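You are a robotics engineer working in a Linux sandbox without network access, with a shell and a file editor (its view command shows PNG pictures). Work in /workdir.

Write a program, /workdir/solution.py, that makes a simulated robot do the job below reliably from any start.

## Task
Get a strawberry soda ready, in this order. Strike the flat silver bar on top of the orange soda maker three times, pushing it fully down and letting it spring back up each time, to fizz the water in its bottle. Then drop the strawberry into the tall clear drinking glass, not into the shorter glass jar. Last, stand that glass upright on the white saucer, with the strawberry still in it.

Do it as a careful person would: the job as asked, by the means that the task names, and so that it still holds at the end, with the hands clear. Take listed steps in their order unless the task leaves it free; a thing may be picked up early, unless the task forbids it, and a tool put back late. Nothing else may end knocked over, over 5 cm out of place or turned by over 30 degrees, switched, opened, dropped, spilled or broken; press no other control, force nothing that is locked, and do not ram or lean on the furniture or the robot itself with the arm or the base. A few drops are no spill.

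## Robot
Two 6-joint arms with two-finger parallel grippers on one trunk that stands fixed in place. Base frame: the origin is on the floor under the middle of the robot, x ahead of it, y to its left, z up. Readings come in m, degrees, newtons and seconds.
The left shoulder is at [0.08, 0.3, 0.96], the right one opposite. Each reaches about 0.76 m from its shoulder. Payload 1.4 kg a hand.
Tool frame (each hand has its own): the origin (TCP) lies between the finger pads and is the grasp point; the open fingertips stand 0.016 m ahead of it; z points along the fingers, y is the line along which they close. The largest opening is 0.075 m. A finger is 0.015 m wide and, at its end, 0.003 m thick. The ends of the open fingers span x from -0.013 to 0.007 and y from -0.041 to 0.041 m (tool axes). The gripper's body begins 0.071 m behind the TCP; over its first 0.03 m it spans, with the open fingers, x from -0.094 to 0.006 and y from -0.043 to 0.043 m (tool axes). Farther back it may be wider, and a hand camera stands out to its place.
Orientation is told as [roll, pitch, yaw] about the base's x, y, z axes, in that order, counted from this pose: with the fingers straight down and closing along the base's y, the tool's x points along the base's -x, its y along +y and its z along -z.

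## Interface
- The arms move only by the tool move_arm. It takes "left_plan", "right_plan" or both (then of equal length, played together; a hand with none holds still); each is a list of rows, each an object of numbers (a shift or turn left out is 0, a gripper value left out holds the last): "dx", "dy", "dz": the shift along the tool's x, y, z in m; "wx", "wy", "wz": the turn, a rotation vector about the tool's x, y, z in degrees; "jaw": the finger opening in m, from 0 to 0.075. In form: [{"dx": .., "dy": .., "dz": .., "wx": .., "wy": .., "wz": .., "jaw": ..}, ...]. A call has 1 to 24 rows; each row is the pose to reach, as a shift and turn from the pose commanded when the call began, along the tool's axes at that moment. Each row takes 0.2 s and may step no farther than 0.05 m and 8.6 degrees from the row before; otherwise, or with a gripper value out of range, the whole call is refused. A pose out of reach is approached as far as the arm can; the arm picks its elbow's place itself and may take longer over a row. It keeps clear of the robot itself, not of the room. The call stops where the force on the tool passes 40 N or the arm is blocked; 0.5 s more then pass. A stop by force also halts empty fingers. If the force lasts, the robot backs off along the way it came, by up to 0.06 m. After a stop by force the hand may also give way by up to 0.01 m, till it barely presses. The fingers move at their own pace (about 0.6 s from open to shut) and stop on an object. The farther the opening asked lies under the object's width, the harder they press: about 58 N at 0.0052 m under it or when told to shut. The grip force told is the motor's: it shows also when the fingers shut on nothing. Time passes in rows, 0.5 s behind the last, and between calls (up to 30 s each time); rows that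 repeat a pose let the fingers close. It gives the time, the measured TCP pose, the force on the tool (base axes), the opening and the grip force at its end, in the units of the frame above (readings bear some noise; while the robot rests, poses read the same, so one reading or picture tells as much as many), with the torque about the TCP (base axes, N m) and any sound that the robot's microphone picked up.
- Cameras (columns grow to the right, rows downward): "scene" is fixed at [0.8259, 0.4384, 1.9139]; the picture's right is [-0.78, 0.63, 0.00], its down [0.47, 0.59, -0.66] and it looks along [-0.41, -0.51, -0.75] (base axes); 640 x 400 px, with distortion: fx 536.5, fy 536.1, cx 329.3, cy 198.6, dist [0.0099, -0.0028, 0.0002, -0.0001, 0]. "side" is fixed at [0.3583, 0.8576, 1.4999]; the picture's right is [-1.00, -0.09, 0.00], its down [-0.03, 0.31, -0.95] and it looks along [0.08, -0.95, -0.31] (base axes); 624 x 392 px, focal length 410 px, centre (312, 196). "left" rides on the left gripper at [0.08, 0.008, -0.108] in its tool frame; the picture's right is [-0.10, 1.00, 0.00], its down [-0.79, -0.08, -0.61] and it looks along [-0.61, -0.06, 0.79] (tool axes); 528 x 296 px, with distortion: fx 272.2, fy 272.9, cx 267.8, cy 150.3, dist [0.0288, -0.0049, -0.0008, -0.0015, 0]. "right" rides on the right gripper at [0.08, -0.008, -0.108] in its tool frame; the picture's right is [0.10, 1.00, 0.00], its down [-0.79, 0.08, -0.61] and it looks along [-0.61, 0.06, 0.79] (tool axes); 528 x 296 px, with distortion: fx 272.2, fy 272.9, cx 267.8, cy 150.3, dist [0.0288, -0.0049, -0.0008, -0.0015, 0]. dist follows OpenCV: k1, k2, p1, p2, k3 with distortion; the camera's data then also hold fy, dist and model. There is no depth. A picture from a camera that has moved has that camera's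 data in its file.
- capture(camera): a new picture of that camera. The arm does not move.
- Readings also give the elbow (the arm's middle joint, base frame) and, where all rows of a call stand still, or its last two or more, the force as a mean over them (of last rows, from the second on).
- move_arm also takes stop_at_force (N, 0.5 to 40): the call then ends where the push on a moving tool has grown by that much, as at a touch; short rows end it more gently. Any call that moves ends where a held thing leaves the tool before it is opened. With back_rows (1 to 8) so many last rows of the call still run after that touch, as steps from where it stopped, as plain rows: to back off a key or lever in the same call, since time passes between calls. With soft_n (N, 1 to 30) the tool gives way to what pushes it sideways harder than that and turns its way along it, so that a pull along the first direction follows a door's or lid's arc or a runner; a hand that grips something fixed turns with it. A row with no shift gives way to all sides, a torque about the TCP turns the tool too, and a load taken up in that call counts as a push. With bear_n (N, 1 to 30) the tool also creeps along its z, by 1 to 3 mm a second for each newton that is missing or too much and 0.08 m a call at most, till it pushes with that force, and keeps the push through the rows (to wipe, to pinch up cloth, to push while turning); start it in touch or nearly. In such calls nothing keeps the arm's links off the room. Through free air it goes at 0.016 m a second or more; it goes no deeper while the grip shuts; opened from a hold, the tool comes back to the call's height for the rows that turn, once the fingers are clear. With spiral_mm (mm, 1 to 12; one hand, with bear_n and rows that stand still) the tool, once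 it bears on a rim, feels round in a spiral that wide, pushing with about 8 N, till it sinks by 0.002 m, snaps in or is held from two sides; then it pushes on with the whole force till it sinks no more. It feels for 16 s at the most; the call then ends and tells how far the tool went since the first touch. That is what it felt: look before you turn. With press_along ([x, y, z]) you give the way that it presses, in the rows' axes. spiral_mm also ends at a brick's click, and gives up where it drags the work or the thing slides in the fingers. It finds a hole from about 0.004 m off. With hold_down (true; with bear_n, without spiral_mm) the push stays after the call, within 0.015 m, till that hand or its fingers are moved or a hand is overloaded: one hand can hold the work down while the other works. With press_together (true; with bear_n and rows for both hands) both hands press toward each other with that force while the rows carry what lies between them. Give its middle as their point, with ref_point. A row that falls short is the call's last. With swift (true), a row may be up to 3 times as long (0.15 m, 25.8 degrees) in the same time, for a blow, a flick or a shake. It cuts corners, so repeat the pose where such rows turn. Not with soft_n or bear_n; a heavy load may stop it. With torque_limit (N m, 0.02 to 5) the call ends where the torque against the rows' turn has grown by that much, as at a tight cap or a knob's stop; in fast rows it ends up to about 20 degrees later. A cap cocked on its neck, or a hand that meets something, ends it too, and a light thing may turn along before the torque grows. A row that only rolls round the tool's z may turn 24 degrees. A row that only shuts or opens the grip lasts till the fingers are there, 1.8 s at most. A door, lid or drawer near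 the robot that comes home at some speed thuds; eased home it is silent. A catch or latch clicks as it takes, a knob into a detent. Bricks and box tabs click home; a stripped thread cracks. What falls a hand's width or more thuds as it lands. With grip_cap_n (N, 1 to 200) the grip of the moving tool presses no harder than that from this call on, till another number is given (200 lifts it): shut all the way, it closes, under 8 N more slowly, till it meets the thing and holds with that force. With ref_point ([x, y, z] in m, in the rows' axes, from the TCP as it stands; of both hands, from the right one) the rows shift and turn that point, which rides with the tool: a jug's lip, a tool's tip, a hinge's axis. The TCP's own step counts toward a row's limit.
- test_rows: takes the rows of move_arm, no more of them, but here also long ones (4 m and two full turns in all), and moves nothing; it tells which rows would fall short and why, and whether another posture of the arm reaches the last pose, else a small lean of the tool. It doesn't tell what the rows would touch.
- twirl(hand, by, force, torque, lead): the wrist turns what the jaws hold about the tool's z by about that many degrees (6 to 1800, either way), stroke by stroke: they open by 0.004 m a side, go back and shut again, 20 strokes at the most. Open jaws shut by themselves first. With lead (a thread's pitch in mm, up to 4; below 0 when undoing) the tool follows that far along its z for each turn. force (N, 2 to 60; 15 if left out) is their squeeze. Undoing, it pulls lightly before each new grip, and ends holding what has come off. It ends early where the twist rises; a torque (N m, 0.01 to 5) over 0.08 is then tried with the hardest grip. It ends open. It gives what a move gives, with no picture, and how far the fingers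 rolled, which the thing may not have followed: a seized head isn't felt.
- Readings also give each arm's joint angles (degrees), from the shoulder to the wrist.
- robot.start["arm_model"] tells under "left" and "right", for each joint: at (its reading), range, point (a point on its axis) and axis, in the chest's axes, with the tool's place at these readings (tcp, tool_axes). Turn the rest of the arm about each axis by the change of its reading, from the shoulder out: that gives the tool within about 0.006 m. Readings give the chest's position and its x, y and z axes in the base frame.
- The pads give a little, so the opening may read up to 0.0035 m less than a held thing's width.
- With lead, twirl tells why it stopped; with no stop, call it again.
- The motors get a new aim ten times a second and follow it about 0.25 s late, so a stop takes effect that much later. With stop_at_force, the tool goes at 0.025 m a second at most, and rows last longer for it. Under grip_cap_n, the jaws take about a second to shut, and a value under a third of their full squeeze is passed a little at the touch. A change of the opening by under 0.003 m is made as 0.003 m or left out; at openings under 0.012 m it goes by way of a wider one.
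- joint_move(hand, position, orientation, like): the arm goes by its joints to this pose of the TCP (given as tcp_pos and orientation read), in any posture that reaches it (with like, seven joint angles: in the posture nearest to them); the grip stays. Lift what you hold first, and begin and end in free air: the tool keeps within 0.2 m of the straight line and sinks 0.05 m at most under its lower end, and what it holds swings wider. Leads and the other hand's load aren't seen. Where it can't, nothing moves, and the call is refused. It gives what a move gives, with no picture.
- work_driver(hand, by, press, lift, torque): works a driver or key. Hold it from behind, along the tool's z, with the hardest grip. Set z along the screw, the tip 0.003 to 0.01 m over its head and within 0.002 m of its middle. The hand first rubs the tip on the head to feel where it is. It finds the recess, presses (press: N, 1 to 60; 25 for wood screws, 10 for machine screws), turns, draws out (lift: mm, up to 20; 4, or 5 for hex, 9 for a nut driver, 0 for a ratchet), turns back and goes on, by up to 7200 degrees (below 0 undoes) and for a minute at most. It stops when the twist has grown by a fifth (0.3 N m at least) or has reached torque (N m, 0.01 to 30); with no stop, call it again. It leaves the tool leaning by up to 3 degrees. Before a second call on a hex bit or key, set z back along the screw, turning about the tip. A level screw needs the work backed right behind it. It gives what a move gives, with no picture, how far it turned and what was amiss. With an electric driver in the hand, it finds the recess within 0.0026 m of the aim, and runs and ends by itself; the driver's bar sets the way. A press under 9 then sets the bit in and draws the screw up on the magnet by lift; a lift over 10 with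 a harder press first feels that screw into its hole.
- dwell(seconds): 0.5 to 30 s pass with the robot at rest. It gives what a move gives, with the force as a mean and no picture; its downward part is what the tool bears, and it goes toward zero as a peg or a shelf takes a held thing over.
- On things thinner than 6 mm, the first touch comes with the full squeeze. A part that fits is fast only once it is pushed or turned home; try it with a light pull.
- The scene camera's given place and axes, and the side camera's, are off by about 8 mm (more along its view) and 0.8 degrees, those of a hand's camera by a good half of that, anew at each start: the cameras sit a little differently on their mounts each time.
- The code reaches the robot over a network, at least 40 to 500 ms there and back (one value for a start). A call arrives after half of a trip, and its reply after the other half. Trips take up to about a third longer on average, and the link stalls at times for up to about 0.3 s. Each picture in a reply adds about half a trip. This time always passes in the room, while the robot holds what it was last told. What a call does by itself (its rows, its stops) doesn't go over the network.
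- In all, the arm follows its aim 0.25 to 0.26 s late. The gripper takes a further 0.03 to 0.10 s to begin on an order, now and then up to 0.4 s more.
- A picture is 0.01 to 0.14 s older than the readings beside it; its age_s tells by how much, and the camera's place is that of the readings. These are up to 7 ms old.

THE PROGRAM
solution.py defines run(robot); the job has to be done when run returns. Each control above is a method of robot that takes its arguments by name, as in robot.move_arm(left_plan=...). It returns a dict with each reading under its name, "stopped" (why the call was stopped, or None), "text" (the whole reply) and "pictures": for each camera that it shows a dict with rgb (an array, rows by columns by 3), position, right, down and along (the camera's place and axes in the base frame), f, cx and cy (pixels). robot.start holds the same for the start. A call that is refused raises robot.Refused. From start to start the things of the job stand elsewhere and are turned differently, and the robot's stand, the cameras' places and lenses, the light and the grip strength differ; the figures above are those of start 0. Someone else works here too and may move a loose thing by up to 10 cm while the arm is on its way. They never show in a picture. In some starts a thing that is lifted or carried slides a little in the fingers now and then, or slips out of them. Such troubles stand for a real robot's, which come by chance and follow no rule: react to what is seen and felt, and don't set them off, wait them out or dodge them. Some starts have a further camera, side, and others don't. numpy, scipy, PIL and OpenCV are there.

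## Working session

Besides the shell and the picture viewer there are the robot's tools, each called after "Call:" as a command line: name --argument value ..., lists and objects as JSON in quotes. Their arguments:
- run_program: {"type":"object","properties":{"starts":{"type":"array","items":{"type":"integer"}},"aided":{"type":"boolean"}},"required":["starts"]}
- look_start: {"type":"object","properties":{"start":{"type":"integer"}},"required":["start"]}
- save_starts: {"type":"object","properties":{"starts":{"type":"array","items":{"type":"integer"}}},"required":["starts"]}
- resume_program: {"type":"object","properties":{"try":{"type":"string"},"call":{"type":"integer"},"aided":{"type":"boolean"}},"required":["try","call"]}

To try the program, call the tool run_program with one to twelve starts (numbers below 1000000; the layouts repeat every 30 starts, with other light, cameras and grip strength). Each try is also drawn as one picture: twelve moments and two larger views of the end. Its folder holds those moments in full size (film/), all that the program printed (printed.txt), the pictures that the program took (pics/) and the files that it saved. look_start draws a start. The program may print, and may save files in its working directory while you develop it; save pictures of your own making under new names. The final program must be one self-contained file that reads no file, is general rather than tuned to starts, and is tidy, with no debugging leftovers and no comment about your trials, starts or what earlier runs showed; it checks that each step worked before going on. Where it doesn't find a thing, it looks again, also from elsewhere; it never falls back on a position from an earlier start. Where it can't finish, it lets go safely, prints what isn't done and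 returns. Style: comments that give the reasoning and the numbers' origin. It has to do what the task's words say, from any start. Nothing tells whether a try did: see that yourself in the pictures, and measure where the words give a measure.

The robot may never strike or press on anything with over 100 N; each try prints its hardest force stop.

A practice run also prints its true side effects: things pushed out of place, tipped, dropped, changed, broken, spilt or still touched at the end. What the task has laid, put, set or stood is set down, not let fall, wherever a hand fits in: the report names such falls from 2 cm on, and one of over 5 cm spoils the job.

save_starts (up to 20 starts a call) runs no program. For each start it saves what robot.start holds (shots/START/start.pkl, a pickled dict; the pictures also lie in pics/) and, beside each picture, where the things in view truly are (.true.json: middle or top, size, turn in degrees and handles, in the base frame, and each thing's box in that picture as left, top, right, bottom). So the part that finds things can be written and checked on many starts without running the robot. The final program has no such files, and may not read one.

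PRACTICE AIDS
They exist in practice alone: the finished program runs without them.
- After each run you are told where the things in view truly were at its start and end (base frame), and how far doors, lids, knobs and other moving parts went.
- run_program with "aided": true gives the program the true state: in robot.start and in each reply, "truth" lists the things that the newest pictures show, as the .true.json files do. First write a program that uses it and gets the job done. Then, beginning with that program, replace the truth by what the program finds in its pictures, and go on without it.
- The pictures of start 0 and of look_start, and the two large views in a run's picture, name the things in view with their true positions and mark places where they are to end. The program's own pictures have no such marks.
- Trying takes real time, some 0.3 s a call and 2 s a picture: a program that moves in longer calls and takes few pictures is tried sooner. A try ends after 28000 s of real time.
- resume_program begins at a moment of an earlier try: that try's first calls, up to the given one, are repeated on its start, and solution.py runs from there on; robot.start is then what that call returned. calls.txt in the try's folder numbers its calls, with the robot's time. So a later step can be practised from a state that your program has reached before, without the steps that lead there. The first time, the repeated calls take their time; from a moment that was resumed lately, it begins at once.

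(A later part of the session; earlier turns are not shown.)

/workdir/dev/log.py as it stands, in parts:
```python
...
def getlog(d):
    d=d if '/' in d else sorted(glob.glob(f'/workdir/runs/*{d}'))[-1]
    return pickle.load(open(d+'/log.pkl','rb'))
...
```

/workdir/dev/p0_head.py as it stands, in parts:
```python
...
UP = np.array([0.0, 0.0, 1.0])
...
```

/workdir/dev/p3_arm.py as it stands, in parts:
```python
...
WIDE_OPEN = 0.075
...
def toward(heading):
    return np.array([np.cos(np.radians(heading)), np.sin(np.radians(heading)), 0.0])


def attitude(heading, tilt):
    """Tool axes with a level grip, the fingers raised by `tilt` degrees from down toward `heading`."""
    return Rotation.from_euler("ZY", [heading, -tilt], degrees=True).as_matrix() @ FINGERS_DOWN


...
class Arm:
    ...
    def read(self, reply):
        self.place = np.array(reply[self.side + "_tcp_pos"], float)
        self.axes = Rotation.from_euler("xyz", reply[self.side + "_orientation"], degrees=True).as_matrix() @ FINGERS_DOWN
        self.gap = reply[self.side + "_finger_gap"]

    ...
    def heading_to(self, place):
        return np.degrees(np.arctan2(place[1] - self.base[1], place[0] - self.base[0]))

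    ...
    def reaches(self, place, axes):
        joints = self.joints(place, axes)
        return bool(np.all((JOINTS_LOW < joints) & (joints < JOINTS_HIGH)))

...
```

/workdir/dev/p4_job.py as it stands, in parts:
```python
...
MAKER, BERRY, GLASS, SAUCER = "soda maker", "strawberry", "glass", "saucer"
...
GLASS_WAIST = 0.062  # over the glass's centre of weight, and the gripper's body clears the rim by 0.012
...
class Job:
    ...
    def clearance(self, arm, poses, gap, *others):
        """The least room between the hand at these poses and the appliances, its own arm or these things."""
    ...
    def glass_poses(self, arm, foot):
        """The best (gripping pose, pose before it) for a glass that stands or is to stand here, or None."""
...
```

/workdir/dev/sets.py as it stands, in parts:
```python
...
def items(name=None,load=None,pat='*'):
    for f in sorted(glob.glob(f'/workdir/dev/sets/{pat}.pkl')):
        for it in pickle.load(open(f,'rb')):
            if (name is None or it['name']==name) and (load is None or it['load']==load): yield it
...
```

```bash
cd /workdir/dev; cat log.py; python3 log.py 051_start72 86 104
```

```text
import pickle,sys,numpy as np,glob
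def getlog(d):
    d=d if '/' in d else sorted(glob.glob(f'/workdir/runs/*{d}'))[-1]
    return pickle.load(open(d+'/log.pkl','rb'))
if __name__=='__main__':
    L=getlog(sys.argv[1]); full=len(sys.argv)>2; n=-1; lo,hi=(map(int,sys.argv[2:4]) if len(sys.argv)>3 else (0,9999))
    for e in L:
        if e[0]=='call':
            n+=1; r=e[3]
            if e[1]=='move_arm' and lo<=n<=hi:
                side='left' if 'left_plan' in e[2] else 'right'
                ex=[l for l in r['text'].split('\n') if not l.startswith(('left_','right_','chest','time_s')) and 'joints allow' not in l and l.strip() and not l.startswith(('stops so far','stopped in'))]
                if full or ex or r['stopped']: print(f'  #{n} t{r["time_s"]}',side[0],len(e[2][side+'_plan']),r[side+'_tcp_pos'],r[side+'_orientation'],'gap',r[side+'_finger_gap'],r[side+'_grasp_force'],r['stopped'] or '',[x[:150] for x in ex] or '')
        elif e[0]=='note' and lo<=n<=hi and e[1]!='survey': print(f'#{n}',e[1][:230])
  #86 t132.7 l 1 [0.5643, 0.1938, 0.9158] [0.2, -19.4, -12.1] gap 0.0489 0.0  
  #87 t133.6 l 1 [0.5652, 0.1937, 0.9104] [0.2, -19.5, -12.1] gap 0.0489 0.2  
  #88 t134.4 l 1 [0.5651, 0.1932, 0.909] [0.2, -19.5, -12.1] gap 0.0489 0.0  
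#88 lowest [0.0026, -0.001, -0.0044] -0.0002
  #89 t135.3 l 1 [0.565, 0.1936, 0.9088] [0.2, -19.5, -12.1] gap 0.0489 0.1  
  #90 t136.2 l 1 [0.5648, 0.1936, 0.9089] [0.2, -19.5, -12.1] gap 0.0489 0.0  
  #91 t137.0 l 1 [0.5651, 0.1938, 0.9108] [0.2, -19.6, -12.1] gap 0.0489 0.0  
#91 straddle [0.0026, -0.0004, -0.0026]
  #92 t139.5 l 1 [0.5652, 0.1936, 0.9109] [0.2, -19.6, -11.9] gap 0.0249 4.7  
#92 strawberry gap 0.0249
  #93 t140.8 l 3 [0.5676, 0.1935, 0.9438] [0.2, -20.2, -11.9] gap 0.0249 4.0  
  #94 t142.9 l 4 [0.5665, 0.1941, 1.0571] [0.1, -34.0, -11.9] gap 0.0234 17.2  
  #95 t145.0 l 7 [0.4342, 0.055, 1.0562] [0.0, -23.9, -33.4] gap 0.0225 5.7  
#96 glass [[[0.5050, 0.0080, 0.8900], 0.6100, 0.8000], [[0.5050, 0.0080, 0.8890], 0.6100, 0.8000]] true [0.502, 0.014, 0.945]
  #97 t147.2 l 3 [0.501, 0.0126, 1.0711] [-0.1, -39.0, -33.2] gap 0.0225 5.6  
  #98 t148.3 l 2 [0.5001, 0.0132, 1.0305] [-0.1, -38.3, -33.2] gap 0.0225 4.8  
  #99 t149.2 l 1 [0.4987, 0.0142, 1.0321] [-0.1, -38.0, -33.2] gap 0.0225 5.6  
  #100 t150.0 l 1 [0.4993, 0.0159, 1.0453] [-0.1, -38.9, -33.1] gap 0.0225 5.3  
  #101 t150.9 l 1 [0.4992, 0.0158, 1.0453] [-0.1, -38.9, -33.1] gap 0.0225 5.3  
  #102 t151.8 l 1 [0.4986, 0.0165, 1.0361] [-0.1, -38.2, -33.1] gap 0.0225 5.8  
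  #103 t152.6 l 1 [0.4986, 0.0156, 1.0365] [-0.1, -38.3, -33.1] gap 0.0225 5.4  
#104 glass [[[0.5040, 0.0070, 0.8940], 0.4500, 0.6100], [[0.5250, -0.0030, 0.8840], 0.2600, 0.6900]] true [0.502, 0.014, 0.945]
```

```bash
cd /workdir/dev; python3 log.py 051_start66 40 75; ls ../runs/051_start66; grep -c . ../runs/051_start66/calls.txt
```

```text
#40 glass [[[0.5420, 0.1150, 0.8770], 0.7100, 1.0000], [[0.5430, 0.1140, 0.8770], 0.7100, 1.0000]] true [0.55, 0.098, 0.945]
  #41 t77.7 l 5 [0.2925, 0.1987, 1.1131] [-0.4, -25.8, -23.4] gap 0.075 0.1  
  #42 t78.9 l 3 [0.3086, 0.2724, 1.1098] [0.4, -25.1, -6.1] gap 0.075 0.1  
  #43 t80.7 l 6 [0.4569, 0.2555, 1.1609] [0.0, -49.5, -5.2] gap 0.075 0.2  
#44 soda maker [[[0.7690, 0.2330, 0.8480], 0.7200, 1.0000]] true [0.766, 0.22, 1.245]
  #45 t83.0 l 5 [0.6084, 0.2354, 1.2011] [-0.4, -69.2, -6.1] gap 0.0501 0.0  
#46 soda maker [[[0.7740, 0.2290, 0.8600], 0.7400, 1.0000]] true [0.766, 0.22, 1.245]
#46 beyond 0.0080
  #47 t84.9 l 3 [0.635, 0.2309, 1.2551] [-21.4, -89.2, 14.7] gap 0.0201 0.1  
  #48 t85.9 l 2 [0.654, 0.2302, 1.2831] [-178.7, -79.4, 172.0] gap 0.0201 0.1  
  #49 t87.0 l 2 [0.7125, 0.2178, 1.2666] [-178.7, -80.2, 171.7] gap 0.0201 0.1  
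  #50 t87.8 l 1 [0.7125, 0.2179, 1.2651] [-178.5, -80.4, 171.6] gap 0.0201 0.0  
  #51 t88.6 l 1 [0.7103, 0.2183, 1.2727] [-178.5, -80.5, 171.6] gap 0.0201 0.1  
#51 up [0.0015, -0.001, -0.001] lever -0.0000
  #52 t90.3 l 3 [0.7126, 0.2186, 1.2396] [-179.2, -74.1, 172.4] gap 0.0201 0.0 stopped in row 3 (left hand): the arm was blocked (hand on something outside); the commanded pose is now the measured one ['heard: click']
#52 strike 100.0000 [0.0038, -0.0007, -0.0341] lever 2.1000
  #53 t91.1 l 1 [0.7146, 0.2195, 1.2689] [179.7, -83.7, 173.1] gap 0.0201 0.2  
  #54 t92.1 l 2 [0.6623, 0.2254, 1.2661] [179.7, -82.5, 173.2] gap 0.0201 0.0  
  #55 t93.1 l 2 [0.7088, 0.2198, 1.2635] [179.6, -84.1, 173.3] gap 0.0201 0.0  
  #56 t93.9 l 1 [0.7125, 0.2184, 1.2657] [179.6, -84.9, 173.2] gap 0.0201 0.2  
  #57 t94.8 l 1 [0.7148, 0.2189, 1.2605] [179.5, -86.3, 173.4] gap 0.0201 0.1  
  #58 t96.0 l 1 [0.7013, 0.2203, 1.2965] [179.8, -81.9, 173.1] gap 0.0201 0.1 stopped in row 1 (left hand): the arm was blocked; the commanded pose is now the measured one ['left hand out of reach, approached as far as the arm can: row 1 (row 1: the arm is stretched; short by 0.009 m and 0.0 degrees)']
  #59 t97.2 l 3 [0.6192, 0.2317, 1.3068] [-179.3, -88.3, 172.4] gap 0.0201 0.0  
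#59 SETBACK stopped in row 1 (left hand): the arm was blocked; the commanded pose is now the measured one
  #60 t100.1 l 11 [0.3089, 0.2701, 1.1101] [0.3, -24.8, -7.1] gap 0.0201 0.0  
  #61 t100.9 l 1 [0.3069, 0.2709, 1.1059] [0.2, -24.0, -7.0] gap 0.0201 0.1  
  #62 t102.7 l 6 [0.4392, 0.2535, 1.1819] [-0.4, -49.4, -5.6] gap 0.0747 0.1  
#63 soda maker [[[0.7660, 0.2340, 0.8460], 0.7400, 1.0000]] true [0.766, 0.22, 1.245]
  #64 t105.1 l 5 [0.6008, 0.2334, 1.2057] [-0.2, -65.3, -6.5] gap 0.0495 0.1  
#65 soda maker [[[0.7630, 0.2330, 0.8550], 0.7600, 1.0000]] true [0.766, 0.22, 1.245]
#65 beyond 0.0080
  #66 t107.2 l 4 [0.6323, 0.2298, 1.2562] [-0.5, -89.8, -6.5] gap 0.0195 0.1  
  #67 t108.2 l 2 [0.6514, 0.2277, 1.2833] [-179.6, -79.1, 172.6] gap 0.0195 0.1  
  #68 t109.3 l 2 [0.7152, 0.2202, 1.2629] [-179.6, -80.5, 172.6] gap 0.0195 0.2  
  #69 t110.1 l 1 [0.7137, 0.2209, 1.2667] [-179.6, -80.1, 172.7] gap 0.0195 0.1  
#69 up [0.0039, -0.001, -0.0046] lever -0.0000
  #70 t111.8 l 3 [0.713, 0.22, 1.2397] [178.5, -73.0, 174.0] gap 0.0195 0.0 stopped in row 3 (left hand): the arm was blocked (hand on something outside); the commanded pose is now the measured one ['heard: click']
#70 strike 100.0000 [0.0032, -0.0019, -0.0316] lever 2.1000
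  #71 t112.7 l 1 [0.7163, 0.2195, 1.2588] [178.2, -84.1, 174.7] gap 0.0195 0.0  
  #72 t113.8 l 2 [0.6629, 0.2277, 1.265] [178.6, -82.3, 174.3] gap 0.0195 0.1  
  #73 t114.8 l 2 [0.7112, 0.2218, 1.2598] [178.3, -84.0, 174.6] gap 0.0195 0.1  
  #74 t115.6 l 1 [0.7138, 0.2206, 1.2635] [178.1, -85.0, 174.8] gap 0.0195 0.0  
  #75 t116.6 l 1 [0.7156, 0.2197, 1.2617] [177.9, -85.6, 175.0] gap 0.0195 0.1  
calls.txt
film
film.png
log.pkl
pics
printed.txt
solution.py
178
```

```bash
cd /workdir/dev; cat > t67.py <<'E'
import sys
from log import getlog
L=getlog(sys.argv[1]); lo,hi=int(sys.argv[2]),int(sys.argv[3]); n=-1
for e in L:
    if e[0]=='call':
        n+=1
        if e[1]=='move_arm' and lo<=n<=hi:
            side='left' if 'left_plan' in e[2] else 'right'; r=e[3]
            row=e[2][side+'_plan'][-1]
            print(n,{k:round(v,4) for k,v in row.items()},r[side+'_tcp_pos'],r[side+'_orientation'],'F',r[side+'_force'],r[side+'_joint angles'],[ (t['name'],t.get('now')) for t in r.get('truth',[]) if 'lever' in t['name']], [l[:160] for l in r['text'].split('\n') if 'joints allow' in l or 'reach' in l])
E
python3 t67.py 051_start66 47 59; python3 t67.py 051_start66 69 86; cat ../runs/051_start66/printed.txt
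```

```text
47 {'dx': -0.0606, 'dy': -0.0014, 'dz': -0.0013, 'wx': 0.0, 'wy': -20.0, 'wz': 0.0, 'jaw': 0.02} [0.635, 0.2309, 1.2551] [-21.4, -89.2, 14.7] F [-1.7, 0.3, -1.8] [6.8, 18.7, 0.0, 63.7, 8.4, 90.1, 0.3] [('soda maker lever', -0.0)] ["left joints allow a turn about the tool's z of: [110.0, -110.0]"]
48 {'dx': -0.015, 'dy': -0.0, 'dz': 0.028, 'wx': -0.0, 'wy': -10.0, 'wz': 0.0} [0.654, 0.2302, 1.2831] [-178.7, -79.4, 172.0] F [-3.7, -0.3, -1.5] [6.7, 20.6, 0.0, 65.9, -7.1, 90.0, 0.2] [('soda maker lever', -0.0)] ["left joints allow a turn about the tool's z of: [110.0, -110.0]"]
49 {'dx': 0.0189, 'dy': -0.0042, 'dz': 0.0532, 'wx': 0.0, 'wy': 0.0, 'wz': 0.0} [0.7125, 0.2178, 1.2666] [-178.7, -80.2, 171.7] F [1.9, 0.5, 2.2] [7.2, 37.9, 0.0, 42.3, 0.0, 90.3, 0.2] [('soda maker lever', -0.0)] ["left joints allow a turn about the tool's z of: [110.0, -110.0]"]
50 {'dx': -0.0077, 'dy': 0.0011, 'dz': -0.0026, 'wx': 0.0, 'wy': 0.0, 'wz': 0.0} [0.7125, 0.2179, 1.2651] [-178.5, -80.4, 171.6] F [-1.2, 0.2, -0.9] [7.2, 37.9, 0.0, 42.5, 0.1, 90.3, 0.2] [('soda maker lever', -0.0)] ["left joints allow a turn about the tool's z of: [110.0, -110.0]"]
51 {'dx': -0.0092, 'dy': 0.001, 'dz': -0.0023, 'wx': 0.0, 'wy': 0.0, 'wz': 0.0} [0.7103, 0.2183, 1.2727] [-178.5, -80.5, 171.6] F [-1.7, 0.4, -3.5] [7.2, 38.3, 0.0, 39.9, 2.4, 90.3, 0.2] [('soda maker lever', -0.0)] ["left joints allow a turn about the tool's z of: [110.0, -110.0]"]
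52 {'dx': 0.1498, 'dy': 0.0, 'dz': -0.0142, 'wx': 0.0, 'wy': 12.0, 'wz': 0.0} [0.7126, 0.2186, 1.2396] [-179.2, -74.1, 172.4] F [0.0, -0.2, 0.3] [7.2, 33.3, 0.0, 62.5, -21.6, 90.3, 0.1] [('soda maker lever', 2.1)] ["left joints allow a turn about the tool's z of: [110.0, -110.0]"]
53 {'dx': -0.0435, 'dy': 0.0001, 'dz': 0.0083, 'wx': 0.1792, 'wy': 5.8988, 'wz': 0.1838} [0.7146, 0.2195, 1.2689] [179.7, -83.7, 173.1] F [-2.6, -0.5, -1.1] [7.0, 44.2, 0.0, 26.7, 12.9, 89.8, 0.0] [('soda maker lever', -0.0)] ["left joints allow a turn about the tool's z of: [110.0, -110.0]"]
54 {'dx': 0.0012, 'dy': 0.0, 'dz': -0.051, 'wx': 0.0, 'wy': 0.0, 'wz': 0.0} [0.6623, 0.2254, 1.2661] [179.7, -82.5, 173.2] F [2.7, -0.6, 2.0] [7.0, 22.8, 0.0, 63.7, -4.0, 89.9, 0.0] [('soda maker lever', -0.0)] ["left joints allow a turn about the tool's z of: [110.0, -110.0]"]
55 {'dx': 0.0006, 'dy': -0.0004, 'dz': 0.0475, 'wx': 0.0, 'wy': 0.0, 'wz': 0.0} [0.7088, 0.2198, 1.2635] [179.6, -84.1, 173.3] F [-6.2, 0.2, -3.7] [7.0, 39.4, 0.0, 36.3, 8.4, 89.9, 0.0] [('soda maker lever', -0.0)] ["left joints allow a turn about the tool's z of: [110.0, -110.0]"]
56 {'dx': -0.0101, 'dy': -0.0005, 'dz': 0.0018, 'wx': 0.0, 'wy': 0.0, 'wz': 0.0} [0.7125, 0.2184, 1.2657] [179.6, -84.9, 173.2] F [0.4, -0.8, -0.6] [7.1, 44.1, 0.0, 26.2, 14.6, 89.9, 0.0] [('soda maker lever', -0.0)] ["left joints allow a turn about the tool's z of: [110.0, -110.0]"]
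57 {'dx': -0.0086, 'dy': 0.0005, 'dz': -0.0024, 'wx': 0.0, 'wy': 0.0, 'wz': 0.0} [0.7148, 0.2189, 1.2605] [179.5, -86.3, 173.4] F [6.2, -1.2, 2.2] [7.1, 47.9, 0.0, 18.8, 19.6, 89.9, 0.0] [('soda maker lever', -0.0)] ["left joints allow a turn about the tool's z of: [110.0, -110.0]"]
58 {'dx': -0.0141, 'dy': -0.0003, 'dz': -0.0037, 'wx': 0.0, 'wy': 0.0, 'wz': 0.0} [0.7013, 0.2203, 1.2965] [179.8, -81.9, 173.1] F [3.6, -1.0, 1.0] [7.1, 45.7, 0.0, 18.0, 18.2, 89.9, 0.0] [('soda maker lever', -0.0)] ['left hand out of reach, approached as far as the arm can: row 1 (row 1: the arm is stretched; short by 0.009 m and 0.0 degrees)', "left joints allow a turn about the tool's z of: [110.0, -110.0]"]
59 {'dx': -0.0113, 'dy': -0.0002, 'dz': -0.0792, 'wx': -0.1357, 'wy': 8.1, 'wz': -0.0187} [0.6192, 0.2317, 1.3068] [-179.3, -88.3, 172.4] F [-9.1, 1.1, -9.4] [7.0, 19.6, 0.0, 51.8, 16.9, 90.2, 0.0] [('soda maker lever', -0.0)] ["left joints allow a turn about the tool's z of: [110.0, -110.0]"]
69 {'dx': -0.0092, 'dy': 0.001, 'dz': -0.004, 'wx': 0.0, 'wy': 0.0, 'wz': 0.0} [0.7137, 0.2209, 1.2667] [-179.6, -80.1, 172.7] F [6.7, -1.3, 2.9] [6.9, 38.2, 0.0, 41.9, 0.0, 90.0, 0.1] [('soda maker lever', -0.0)] ["left joints allow a turn about the tool's z of: [110.0, -110.0]"]
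70 {'dx': 0.1498, 'dy': 0.0, 'dz': -0.0142, 'wx': -0.0, 'wy': 12.0, 'wz': 0.0} [0.713, 0.22, 1.2397] [178.5, -73.0, 174.0] F [-0.7, -0.7, 1.1] [6.8, 33.3, 0.0, 63.5, -23.8, 89.3, -0.2] [('soda maker lever', 2.1)] ["left joints allow a turn about the tool's z of: [110.0, -110.0]"]
71 {'dx': -0.0407, 'dy': 0.0018, 'dz': 0.0089, 'wx': -0.6509, 'wy': 6.9966, 'wz': -0.295} [0.7163, 0.2195, 1.2588] [178.2, -84.1, 174.7] F [-1.8, 0.7, -1.3] [6.9, 42.1, 0.0, 32.6, 9.4, 89.8, -0.2] [('soda maker lever', -0.0)] ["left joints allow a turn about the tool's z of: [110.0, -110.0]"]
72 {'dx': 0.0012, 'dy': 0.0, 'dz': -0.051, 'wx': -0.0, 'wy': -0.0, 'wz': -0.0} [0.6629, 0.2277, 1.265] [178.6, -82.3, 174.3] F [4.4, -1.0, 2.8] [6.8, 22.7, 0.0, 64.3, -4.7, 89.7, -0.1] [('soda maker lever', -0.0)] ["left joints allow a turn about the tool's z of: [110.0, -110.0]"]
73 {'dx': 0.002, 'dy': -0.0002, 'dz': 0.0476, 'wx': 0.0, 'wy': 0.0, 'wz': 0.0} [0.7112, 0.2218, 1.2598] [178.3, -84.0, 174.6] F [-8.7, 0.6, -5.2] [6.8, 39.4, 0.0, 37.3, 7.2, 89.7, -0.1] [('soda maker lever', -0.0)] ["left joints allow a turn about the tool's z of: [110.0, -110.0]"]
74 {'dx': -0.0115, 'dy': -0.0001, 'dz': 0.0006, 'wx': 0.0, 'wy': 0.0, 'wz': 0.0} [0.7138, 0.2206, 1.2635] [178.1, -85.0, 174.8] F [1.0, -0.3, 0.6] [6.9, 43.6, 0.0, 27.7, 13.6, 89.7, -0.1] [('soda maker lever', -0.0)] ["left joints allow a turn about the tool's z of: [110.0, -110.0]"]
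75 {'dx': -0.0084, 'dy': 0.0008, 'dz': -0.0027, 'wx': 0.0, 'wy': 0.0, 'wz': 0.0} [0.7156, 0.2197, 1.2617] [177.9, -85.6, 175.0] F [5.1, -0.2, 1.5] [6.9, 46.1, 0.0, 22.9, 16.6, 89.8, -0.1] [('soda maker lever', -0.0)] ["left joints allow a turn about the tool's z of: [110.0, -110.0]"]
76 {'dx': -0.0105, 'dy': 0.0015, 'dz': -0.0043, 'wx': 0.0, 'wy': 0.0, 'wz': 0.0} [0.7101, 0.2224, 1.2715] [178.0, -85.2, 175.0] F [7.0, -1.4, 0.8] [6.7, 46.8, 0.0, 19.2, 19.3, 89.7, -0.1] [('soda maker lever', -0.0)] ["left joints allow a turn about the tool's z of: [40.0, -40.0]"]
77 {'dx': 0.1498, 'dy': 0.0, 'dz': -0.0142, 'wx': -0.0, 'wy': 12.0, 'wz': -0.0} [0.6794, 0.2249, 1.3001] [178.6, -68.9, 174.3] F [-16.7, 2.0, -6.3] [6.8, 26.7, 0.0, 63.5, -21.4, 89.6, -0.4] [('soda maker lever', 2.3)] ["left joints allow a turn about the tool's z of: [110.0, -110.0]"]
78 {'dx': 0.0286, 'dy': 0.0006, 'dz': 0.0217, 'wx': -0.2659, 'wy': 11.0948, 'wz': -0.4499} [0.7202, 0.2206, 1.2435] [177.6, -86.0, 175.3] F [-5.3, 0.2, -3.0] [6.8, 42.4, 0.0, 33.9, 9.7, 89.6, -0.1] [('soda maker lever', 0.0)] ["left joints allow a turn about the tool's z of: [110.0, -110.0]"]
79 {'dx': 0.0251, 'dy': -0.0, 'dz': -0.075, 'wx': 0.0, 'wy': 10.0, 'wz': -0.0} [0.6498, 0.2286, 1.2158] [-0.9, -85.1, -6.0] F [0.1, -0.1, -0.2] [6.9, 21.7, 0.0, 64.8, 8.4, 89.9, 0.1] [('soda maker lever', -0.0)] ["left joints allow a turn about the tool's z of: [110.0, -110.0]"]
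80 {'dx': 0.1339, 'dy': -0.0004, 'dz': -0.3285, 'wx': 0.026, 'wy': 61.533, 'wz': 0.0167} [0.3112, 0.2693, 1.1157] [0.0, -22.8, -7.1] F [4.5, 0.7, 4.5] [6.9, -7.5, 0.0, 79.5, 85.1, 89.9, -0.2] [('soda maker lever', -0.0)] ["left joints allow a turn about the tool's z of: [120.0, -120.0]"]
81 {'dx': 0.0068, 'dy': -0.061, 'dz': -0.0032, 'wx': 5.9682, 'wy': 0.0, 'wz': 12.7988} [0.2939, 0.2098, 1.1145] [-0.6, -22.6, -21.3] F [1.3, 1.5, -0.1] [20.7, -7.9, 0.0, 80.2, 85.1, 89.2, -0.6] [('soda maker lever', -0.0)] ["left joints allow a turn about the tool's z of: [120.0, -120.0]"]
82 {'dx': -0.1348, 'dy': 0.0, 'dz': 0.1236, 'wx': 0.0, 'wy': 5.0, 'wz': -0.0, 'jaw': 0.075} [0.4511, 0.1491, 1.0593] [-0.5, -18.3, -21.0] F [-8.5, 3.5, -5.5] [20.9, 33.0, 0.0, 42.4, 86.3, 89.5, -0.1] [('soda maker lever', -0.0)] ["left joints allow a turn about the tool's z of: [120.0, -120.0]"]
84 {'dx': 0.121, 'dy': 0.0895, 'dz': -0.0434, 'wx': -5.0221, 'wy': 4.6985, 'wz': -16.0598, 'jaw': 0.075} [0.3722, 0.2745, 1.0579] [0.0, -13.2, -4.3] F [4.4, -0.8, 3.4] [4.7, 9.3, 0.0, 75.7, 81.9, 90.1, 0.4] [('soda maker lever', -0.0)] ["left joints allow a turn about the tool's z of: [120.0, -120.0]"]
86 {'dx': -0.0563, 'dy': 0.0016, 'dz': 0.0147, 'wx': -0.0761, 'wy': -5.3676, 'wz': -0.2451, 'jaw': 0.049} [0.4206, 0.2728, 1.0565] [0.1, -17.5, -4.1] F [-8.0, 0.3, -6.8] [4.4, 16.3, 0.0, 67.7, 78.6, 90.1, 0.2] [('soda maker lever', -0.0)] ["left joints allow a turn about the tool's z of: [120.0, -120.0]"]
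Not done: stand the glass on the saucer (no hand can get at the saucer).
cpu 48
```

```bash
cd /workdir/dev; python3 log.py 051_start66 118 180
```

```text
  #118 t162.0 l 1 [0.5454, 0.1082, 1.0353] [-0.9, -38.3, -20.8] gap 0.0246 5.4  
  #119 t163.0 l 1 [0.5455, 0.1085, 1.0351] [-0.9, -38.2, -20.8] gap 0.0396 0.1  ['heard: thud']
  #120 t164.4 l 4 [0.4435, 0.1502, 1.0523] [-0.6, -24.2, -21.1] gap 0.0747 0.0  
#121 glass [[[0.5430, 0.1140, 0.8740], 0.7000, 1.0000], [[0.5390, 0.1140, 0.9110], 0.4400, 0.9500]] true [0.55, 0.098, 0.945]
#121 in glass? 0.0102 0.7414
  #122 t166.0 l 1 [0.4527, 0.1471, 1.0566] [-0.5, -18.6, -21.0] gap 0.0747 0.1  
#123 glass [[[0.5400, 0.1160, 0.8720], 0.6800, 1.0000], [[0.5410, 0.1160, 0.8720], 0.6800, 1.0000]] true [0.55, 0.098, 0.945]
#123 in glass? 0.0087 0.7281
  #124 t169.1 l 8 [0.3996, 0.3797, 1.054] [0.6, -13.3, 12.8] gap 0.0747 0.1  
#125 saucer [[[0.4760, 0.3950, 0.8750], 0.6300, 1.0000], [[0.4760, 0.3950, 0.8750], 0.6300, 1.0000]] true [0.492, 0.396, 0.902]
  #126 t171.9 l 8 [0.4026, 0.3788, 1.0567] [1.1, -53.7, 11.9] gap 0.0747 0.1  
  #127 t173.3 l 4 [0.4015, 0.38, 0.9565] [1.0, -54.2, 12.1] gap 0.0747 0.1  
#128 saucer [[[0.4890, 0.3960, 0.8620], 0.5600, 0.9000], [[0.4840, 0.3930, 0.8660], 0.4600, 0.8300]] true [0.492, 0.396, 0.902]
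  #129 t175.3 l 4 [0.4011, 0.3799, 1.0559] [0.8, -53.6, 12.3] gap 0.0747 0.0  
  #130 t177.8 l 9 [0.4551, 0.152, 1.0596] [0.0, -19.9, -20.5] gap 0.0747 0.0  
#131 glass [[[0.5420, 0.1130, 0.8780], 0.6900, 1.0000], [[0.5050, 0.1240, 0.9050], 0.2300, 0.9900]] true [0.55, 0.098, 0.945]
  #132 t180.7 l 7 [0.4817, 0.1383, 1.0514] [-0.6, -53.3, -20.5] gap 0.0747 0.1  
  #133 t182.1 l 4 [0.4775, 0.1378, 0.9487] [-0.7, -54.3, -20.7] gap 0.0747 0.1  
#134 glass [[[0.5510, 0.1070, 0.8670], 0.6300, 1.0000], [[0.5620, 0.0370, 0.8850], 0.2400, 0.6900]] true [0.55, 0.098, 0.945]
  #135 t184.0 l 2 [0.5002, 0.1247, 0.9217] [-0.6, -53.3, -21.1] gap 0.0747 0.0  
  #136 t184.8 l 1 [0.508, 0.1213, 0.9317] [-0.6, -54.4, -21.1] gap 0.0747 0.2  
  #137 t185.6 l 1 [0.5085, 0.1226, 0.9317] [-0.6, -54.4, -21.0] gap 0.0747 0.1  
  #138 t186.4 l 1 [0.5069, 0.122, 0.9295] [-0.6, -54.3, -21.1] gap 0.0747 0.1  
  #139 t187.2 l 1 [0.5041, 0.1234, 0.9255] [-0.6, -53.7, -21.0] gap 0.0747 0.1  
  #140 t188.0 l 1 [0.504, 0.1238, 0.9253] [-0.6, -53.7, -21.0] gap 0.0747 0.0  
#141 glass [[[0.5480, 0.1070, 0.8690], 0.5000, 1.0000], [[0.5300, 0.1190, 0.8800], 0.3100, 0.8100]] true [0.55, 0.098, 0.945]
  #142 t189.8 l 1 [0.5177, 0.1198, 0.9347] [-0.6, -54.6, -20.9] gap 0.0747 0.0  
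  #143 t190.6 l 1 [0.5177, 0.1195, 0.9329] [-0.6, -54.4, -20.9] gap 0.0747 0.1  
  #144 t191.3 l 1 [0.5177, 0.1198, 0.93] [-0.6, -54.0, -20.9] gap 0.0747 0.0  
#145 glass [[[0.5440, 0.1130, 0.8670], 0.4500, 0.9800], [[0.6420, 0.0500, 0.9000], 0.3000, 1.0000]] true [0.55, 0.098, 0.945]
  #146 t193.2 l 2 [0.5474, 0.1078, 0.9278] [-0.6, -54.4, -20.9] gap 0.0747 0.0  
  #147 t194.5 l 1 [0.5485, 0.1072, 0.928] [-0.6, -54.3, -21.1] gap 0.0642 21.8  
#147 glass gap 0.0642
#148 watch 0.0000 [0.0532, 0.0, 0.0307] 0.0642
  #149 t195.6 l 2 [0.5398, 0.1111, 0.9337] [-0.5, -49.2, -21.2] gap 0.0642 21.9  
  #150 t196.6 l 2 [0.549, 0.1084, 0.9643] [0.0, -53.6, -21.3] gap 0.0642 21.8  
#151 watch -0.0004 [0.0535, 0.0, 0.031] 0.0642
  #152 t198.0 l 3 [0.5008, 0.1101, 0.9794] [1.9, -55.7, -18.1] gap 0.0642 21.8  
  #153 t198.9 l 1 [0.4924, 0.1131, 0.965] [0.6, -53.9, -15.8] gap 0.0642 21.5  
#154 watch -0.0012 [0.0545, -0.0, 0.0317] 0.0642
  #155 t200.3 l 3 [0.4946, 0.1661, 0.9678] [-0.7, -54.5, -9.5] gap 0.0642 22.0  
#156 watch -0.0117 [0.064, 0.0001, 0.0384] 0.0642
#156 SETBACK the glass has slid in the fingers
#157 watch -0.0001 [0.0641, 0.0001, 0.0385] 0.0642
  #158 t201.5 l 1 [0.4936, 0.1656, 0.9718] [-0.3, -54.0, -9.8] gap 0.0642 21.8  
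#159 watch 0.0002 [0.064, 0.0001, 0.0384] 0.0642
#160 watch 0.0000 [0.064, 0.0001, 0.0384] 0.0642
  #161 t202.6 l 1 [0.494, 0.1667, 0.9718] [-0.1, -54.0, -9.9] gap 0.0642 22.1  
  #162 t203.4 l 1 [0.497, 0.1684, 0.9673] [-0.1, -55.6, -9.9] gap 0.0642 21.0  
  #163 t204.2 l 1 [0.4954, 0.1683, 0.9608] [0.2, -54.8, -10.2] gap 0.0642 21.9  
#163 lower 0.0205 [0.0116, -0.0028, 0.0132] [-10.0366, 54.8002] 0.0642
  #164 t205.0 l 1 [0.4963, 0.1677, 0.9559] [0.2, -54.3, -10.3] gap 0.0642 22.1  
#164 lower 0.0156 [0.0107, -0.0025, 0.0111] [-10.1376, 54.3002] 0.0642
  #165 t205.8 l 1 [0.4936, 0.1684, 0.9478] [0.3, -53.9, -10.4] gap 0.0642 22.1  
#165 lower 0.0075 [0.0126, -0.0029, 0.0122] [-10.1576, 53.9005] 0.0642
  #166 t206.7 l 1 [0.4949, 0.1678, 0.9397] [0.1, -54.2, -10.2] gap 0.0642 21.9  
#166 lower -0.0006 [0.0131, -0.0027, 0.0133] [-10.1189, 54.2001] 0.0642
  #167 t207.7 l 1 [0.4952, 0.1679, 0.9337] [0.0, -54.2, -10.2] gap 0.0642 21.1  
#167 lower -0.0066 [0.0133, -0.0026, 0.0123] [-10.2000, 54.2000] 0.0642
  #168 t208.5 l 1 [0.4964, 0.1679, 0.9284] [0.0, -54.7, -10.1] gap 0.0642 21.9  
#168 lower -0.0119 [0.0124, -0.0025, 0.0106] [-10.1000, 54.7000] 0.0642
  #169 t209.3 l 1 [0.4989, 0.1654, 0.9281] [-0.6, -56.1, -9.6] gap 0.0642 21.2  
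#169 lower -0.0122 [0.0089, 0.0001, 0.0039] [-10.0980, 56.1019] 0.0642
  #170 t210.1 l 1 [0.4992, 0.1667, 0.9276] [-0.5, -56.1, -9.7] gap 0.0642 21.1  
#170 lower -0.0127 [0.0051, 0.0014, -0.0026] [-10.1150, 56.1013] 0.0642
  #171 t211.0 l 1 [0.5002, 0.1667, 0.9272] [-0.4, -55.9, -9.8] gap 0.0639 20.8  
#171 lower -0.0131 [0.0004, 0.0027, -0.0092] [-10.1312, 55.9009] 0.0639
  #172 t212.0 l 1 [0.4992, 0.1673, 0.9262] [-0.3, -55.6, -9.8] gap 0.075 0.0  
  #173 t213.8 l 6 [0.4321, 0.1806, 0.9195] [-0.3, -54.3, -9.7] gap 0.075 0.1  
  #174 t215.4 l 5 [0.4312, 0.1812, 1.0506] [0.0, -53.0, -9.9] gap 0.075 0.1  
  #175 t217.4 l 7 [0.3981, 0.1955, 1.0565] [0.0, -19.2, -16.8] gap 0.075 0.1  
#176 glass [[[0.4920, 0.1760, 0.8790], 0.6400, 0.9600], [[0.4920, 0.1760, 0.8790], 0.6400, 0.9600]] true [0.503, 0.161, 0.945]
#176 in glass? 0.0112 0.7464
  #177 t219.7 l 4 [0.304, 0.2263, 1.1139] [-0.1, -24.6, -17.1] gap 0.075 0.0  
  #178 t221.7 l 7 [0.2643, 0.4426, 1.1145] [0.9, -24.0, 35.3] gap 0.075 0.1  
```

```bash
cd /workdir/dev; cat > t68.py <<'E'
import sys,glob,numpy as np
from log import getlog
for d in sorted(sum([glob.glob(f'/workdir/runs/{p}_start*') for p in sys.argv[1:]],[])):
    try: L=getlog(d)
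    except Exception: continue
    calls=[e for e in L if e[0]=='call']
    out=[]
    for n,e in enumerate(calls):
        if e[1]=='move_arm' and e[2].get('swift') and not calls[n+1][2].get('swift'):
            side='left' if 'left_plan' in e[2] else 'right'
            k=n-1
            while calls[k][2].get('swift'): k-=1
            up=calls[k][3]; r=e[3]; nx=calls[n+1][3]
            z=lambda r:r[side+'_tcp_pos'][2]
            def tilt(r):
                o=r[side+'_orientation']; return -o[1] if abs(o[0])<90 else 180+o[1]
            st=r['stopped'] or ''
            kind='F' if 'force' in st else 'B' if 'blocked' in st else '-'
            lev=[t.get('now') for t in nx.get('truth',[]) if 'lever' in t['name']]
            out.append(f"{kind} t{tilt(up):.0f} e{up[side+'_joint angles'][3]:.0f} end{(z(r)-z(up))*1000:+.0f} next{(z(nx)-z(up))*1000:+.0f} t{tilt(nx):.0f} L{lev[0] if lev else '?'}")
    print(d.split('/')[-1],' | '.join(out))
E
python3 t68.py 051 050 049 048 047 046 045 044 043 042 041 040 | cut -c1-220; python3 - <<'E'
from log import getlog
import sys
sys.path.insert(0,'/workdir/dev')
L=getlog('051_start66'); c=[e for e in L if e[0]=='call']
print(c[77][3]['stopped']); print([l for l in c[77][3]['text'].split('\n') if not l.startswith(('left_','right_','chest'))])
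E
```

```text
051_start57 - t106 e50 end-56 next+17 t106 L-0.0 | - t106 e49 end-57 next+12 t106 L-0.0 | - t106 e48 end-60 next+11 t106 L-0.0
051_start58 - t106 e51 end-47 next+19 t105 L-0.0 | - t105 e49 end-49 next+17 t105 L-0.0 | - t105 e49 end-53 next+17 t106 L-0.0
051_start59 - t106 e44 end-53 next+20 t106 L-0.0 | - t106 e44 end-54 next+12 t106 L-0.0 | - t106 e44 end-56 next+8 t106 L-0.0
051_start60 B t106 e53 end-22 next-1 t101 L-0.0 | B t102 e44 end-40 next-14 t101 L-0.0 | B t102 e44 end-41 next-12 t102 L-0.0
051_start61 B t116 e51 end-25 next-5 t111 L-0.0 | - t112 e45 end-63 next-18 t110 L-0.0 | B t112 e45 end-44 next-16 t111 L-0.0
051_start62 B t106 e54 end-31 next-3 t102 L-0.0 | B t102 e46 end-39 next-10 t102 L-0.0 | B t102 e46 end-45 next-12 t101 L-0.0
051_start66 B t100 e40 end-33 next-4 t96 L-0.0 | B t100 e42 end-27 next-8 t96 L-0.0 | B t95 e19 end+29 next-28 t94 L0.0
051_start72 B t111 e50 end-27 next-0 t106 L-0.0 | - t106 e40 end-60 next-10 t106 L-0.0 | B t106 e41 end-38 next-6 t106 L-0.0
stopped in row 3 (left hand): the arm was blocked (hand on something outside); the commanded pose is now the measured one
['time_s: 119.2', "left joints allow a turn about the tool's z of: [110.0, -110.0]", 'heard: click', 'stops so far: 4', 'stopped in row 3 (left hand): the arm was blocked (hand on something outside); the commanded pose is now the measured one']
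```

```bash
cd /workdir/runs; ls */log.pkl | cut -d_ -f1 | uniq -c; df -h . | tail -1; cd ../dev; python3 t68.py 03[0-9] 02[0-9] | cut -c1-200
```

```text
      1 003
      1 004
      1 005
      1 006
      6 007
      1 008
      4 010
      8 011
     10 012
      8 014
      8 020
      6 021
      2 022
      6 028
      5 029
      6 030
      2 031
      4 032
      8 033
      8 051
/dev/vda        252G  6.0G   76G   8% /
020_start1 - t110 e45 end-53 next+12 t110 L-0.0 | - t110 e46 end-54 next+12 t110 L-0.0 | - t111 e46 end-58 next+9 t110 L-0.0
020_start12 B t111 e48 end-25 next+0 t106 L-0.0 | B t107 e39 end-40 next-7 t107 L-0.0 | - t107 e39 end-60 next-15 t106 L-0.0
020_start15 B t115 e45 end-31 next+1 t111 L-0.0 | B t112 e42 end-40 next-4 t111 L-0.0 | B t111 e41 end-39 next-2 t112 L-0.0
020_start2 - t101 e44 end-49 next+18 t101 L-0.0 | B t100 e44 end-35 next-9 t96 L-0.0 | - t97 e31 end-62 next-12 t96 L-0.0
020_start26 B t110 e49 end-18 next-3 t106 L-0.0 | B t106 e38 end-32 next+9 t109 L-0.0 | B t109 e47 end-28 next-7 t106 L-0.0
020_start28 - t106 e45 end-47 next+12 t105 L-0.0 | - t106 e45 end-51 next+13 t105 L-0.0 | - t106 e44 end-54 next+10 t105 L-0.0
020_start29 - t111 e51 end-47 next+17 t110 L-0.0 | B t110 e50 end-30 next-4 t106 L-0.0 | B t106 e43 end-43 next-9 t107 L-0.0
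020_start3 B t111 e47 end-28 next-5 t106 L-0.0 | B t107 e40 end-44 next-11 t107 L-0.0 | - t107 e40 end-65 next-17 t106 L-0.0
021_start34 B t116 e50 end-20 next-2 t111 L-0.0 | B t111 e43 end-33 next-8 t111 L-0.0 | B t112 e43 end-35 next-11 t111 L-0.0
021_start35 B t100 e48 end-23 next+2 t97 L-0.0 | B t97 e31 end-40 next-6 t97 L-0.0 | B t96 e33 end-42 next-11 t97 L-0.0
021_start37 - t110 e50 end-48 next+16 t110 L-0.0 | - t110 e48 end-52 next+16 t110 L-0.0 | - t110 e48 end-50 next+19 t110 L-0.0
021_start38 B t116 e49 end-19 next-3 t111 L-0.0 | B t111 e43 end-30 next-6 t111 L-0.0 | B t112 e44 end-42 next-16 t111 L-0.0
021_start40 - t100 e58 end-54 next+13 t100 L-0.0 | - t100 e58 end-51 next+16 t100 L-0.0 | - t100 e56 end-58 next+11 t100 L-0.0
021_start43 - t100 e58 end-51 next+14 t100 L-0.0 | - t100 e56 end-55 next+14 t100 L-0.0 | B t100 e56 end-36 next-6 t97 L-0.0
022_start40 B t101 e59 end-32 next-5 t96 L-0.0 | - t97 e49 end-67 next-16 t96 L-0.0 | B t97 e50 end-46 next-14 t97 L-0.0
022_start43 B t100 e58 end-34 next-2 t97 L-0.0 | B t97 e49 end-47 next-12 t96 L-0.0 | - t97 e48 end-66 next-14 t96 L-0.0
028_start31 
028_start32 
028_start36 
028_start39 
028_start41 
028_start43 
029_start32 
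029_start36 
029_start39 
029_start41 
029_start43 
030_start33 
030_start36 
030_start39 
030_start41 
030_start42 
030_start44 
031_start41 
031_start42 
032_start45 
032_start46 
032_start47 
032_start48 
033_start49 - t109 e42 end-47 next+18 t110 L-0.0 | - t110 e42 end-53 next+12 t110 L-0.0 | - t111 e44 end-54 next+13 t110 L-0.0
033_start50 - t101 e53 end-54 next+18 t101 L-0.0 | - t100 e50 end-58 next+15 t101 L-0.0 | - t101 e52 end-60 next+16 t101 L-0.0
033_start51 B t116 e44 end-29 next-10 t111 L-0.0 | B t112 e38 end-46 next-13 t111 L-0.0 | - t112 e39 end-64 next-15 t111 L-0.0
033_start52 - t120 e43 end-48 next+17 t120 L-0.0 | - t121 e45 end-57 next+1 t119 L-0.0 | - t121 e46 end-59 next+10 t120 L-0.0
033_start53 - t111 e45 end-47 next+17 t110 L-0.0 | B t110 e43 end-29 next-3 t106 L-0.0 | B t107 e35 end-40 next-6 t106 L-0.0
033_start54 B t100 e66 end-31 next+1 t98 L-0.0 | B t97 e61 end-40 next-11 t96 L-0.0 | B t96 e60 end-41 next-9 t97 L-0.0
033_start55 B t105 e47 end-24 next-8 t101 L-0.0 | B t102 e42 end-32 next-12 t100 L-0.0 | B t101 e40 end-38 next-17 t100 L-0.0
033_start56 B t104 e42 end-38 next-14 t101 L-0.0 | B t102 e39 end-32 next+4 t102 L-0.0 | B t103 e43 end-31 next-14 t100 L-0.0
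```

```bash
cd /workdir/dev; cat > t69.py <<'E'
import sys,numpy as np
src=''.join(open(f).read() for f in ['p0_head.py','p1_vis.py','p2_find.py','p3_arm.py','p4_job.py'])
src='\n'.join(l for l in src.split('\n') if '#DEV' not in l)
exec(src)
from log import getlog
L=getlog('051_start66')
class R: start=L[0][3]
j=Job(R()); j.places={MAKER:np.array([0.763,0.233,0.855]),GLASS:np.array([0.492,0.176,0.879])}
for z in (0.89,0.88,0.875,0.87,0.865,0.862,0.85):
    j.places[SAUCER]=np.array([0.489,0.396,z]); a=j.arms[0]; foot=j.places[SAUCER]
    h=a.heading_to(foot); out=[]
    for tilt in (50,55,60):
        grip=foot+GLASS_WAIST*UP,attitude(h,tilt); before=grip[0]-0.065*toward(h),grip[1]
        try: c=j.clearance(a,[grip,before],WIDE_OPEN,SAUCER)
        except Exception: c=j.clearance(a,[grip,before],WIDE_OPEN,foot,SAUCER)
        out.append((tilt,a.reaches(*grip),a.reaches(*before),round(c,4)))
    print(z,j.glass_poses(a,foot) is not None,out)
E
python3 t69.py
```

```text
0.89 True [(50, True, True, np.float64(0.0263)), (55, True, True, np.float64(0.0271)), (60, True, True, np.float64(0.028))]
0.88 True [(50, True, True, np.float64(0.0163)), (55, True, True, np.float64(0.0171)), (60, True, True, np.float64(0.018))]
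0.875 True [(50, True, True, np.float64(0.0113)), (55, True, True, np.float64(0.0121)), (60, True, True, np.float64(0.013))]
0.87 True [(50, True, True, np.float64(0.0063)), (55, True, True, np.float64(0.0071)), (60, True, True, np.float64(0.008))]
0.865 True [(50, True, True, np.float64(0.0013)), (55, True, True, np.float64(0.0021)), (60, True, True, np.float64(0.003))]
0.862 False [(50, True, True, np.float64(-0.0017)), (55, True, True, np.float64(-0.0009)), (60, True, True, np.float64(0.0))]
0.85 False [(50, True, True, np.float64(-0.0137)), (55, True, True, np.float64(-0.0129)), (60, True, True, np.float64(-0.012))]
```

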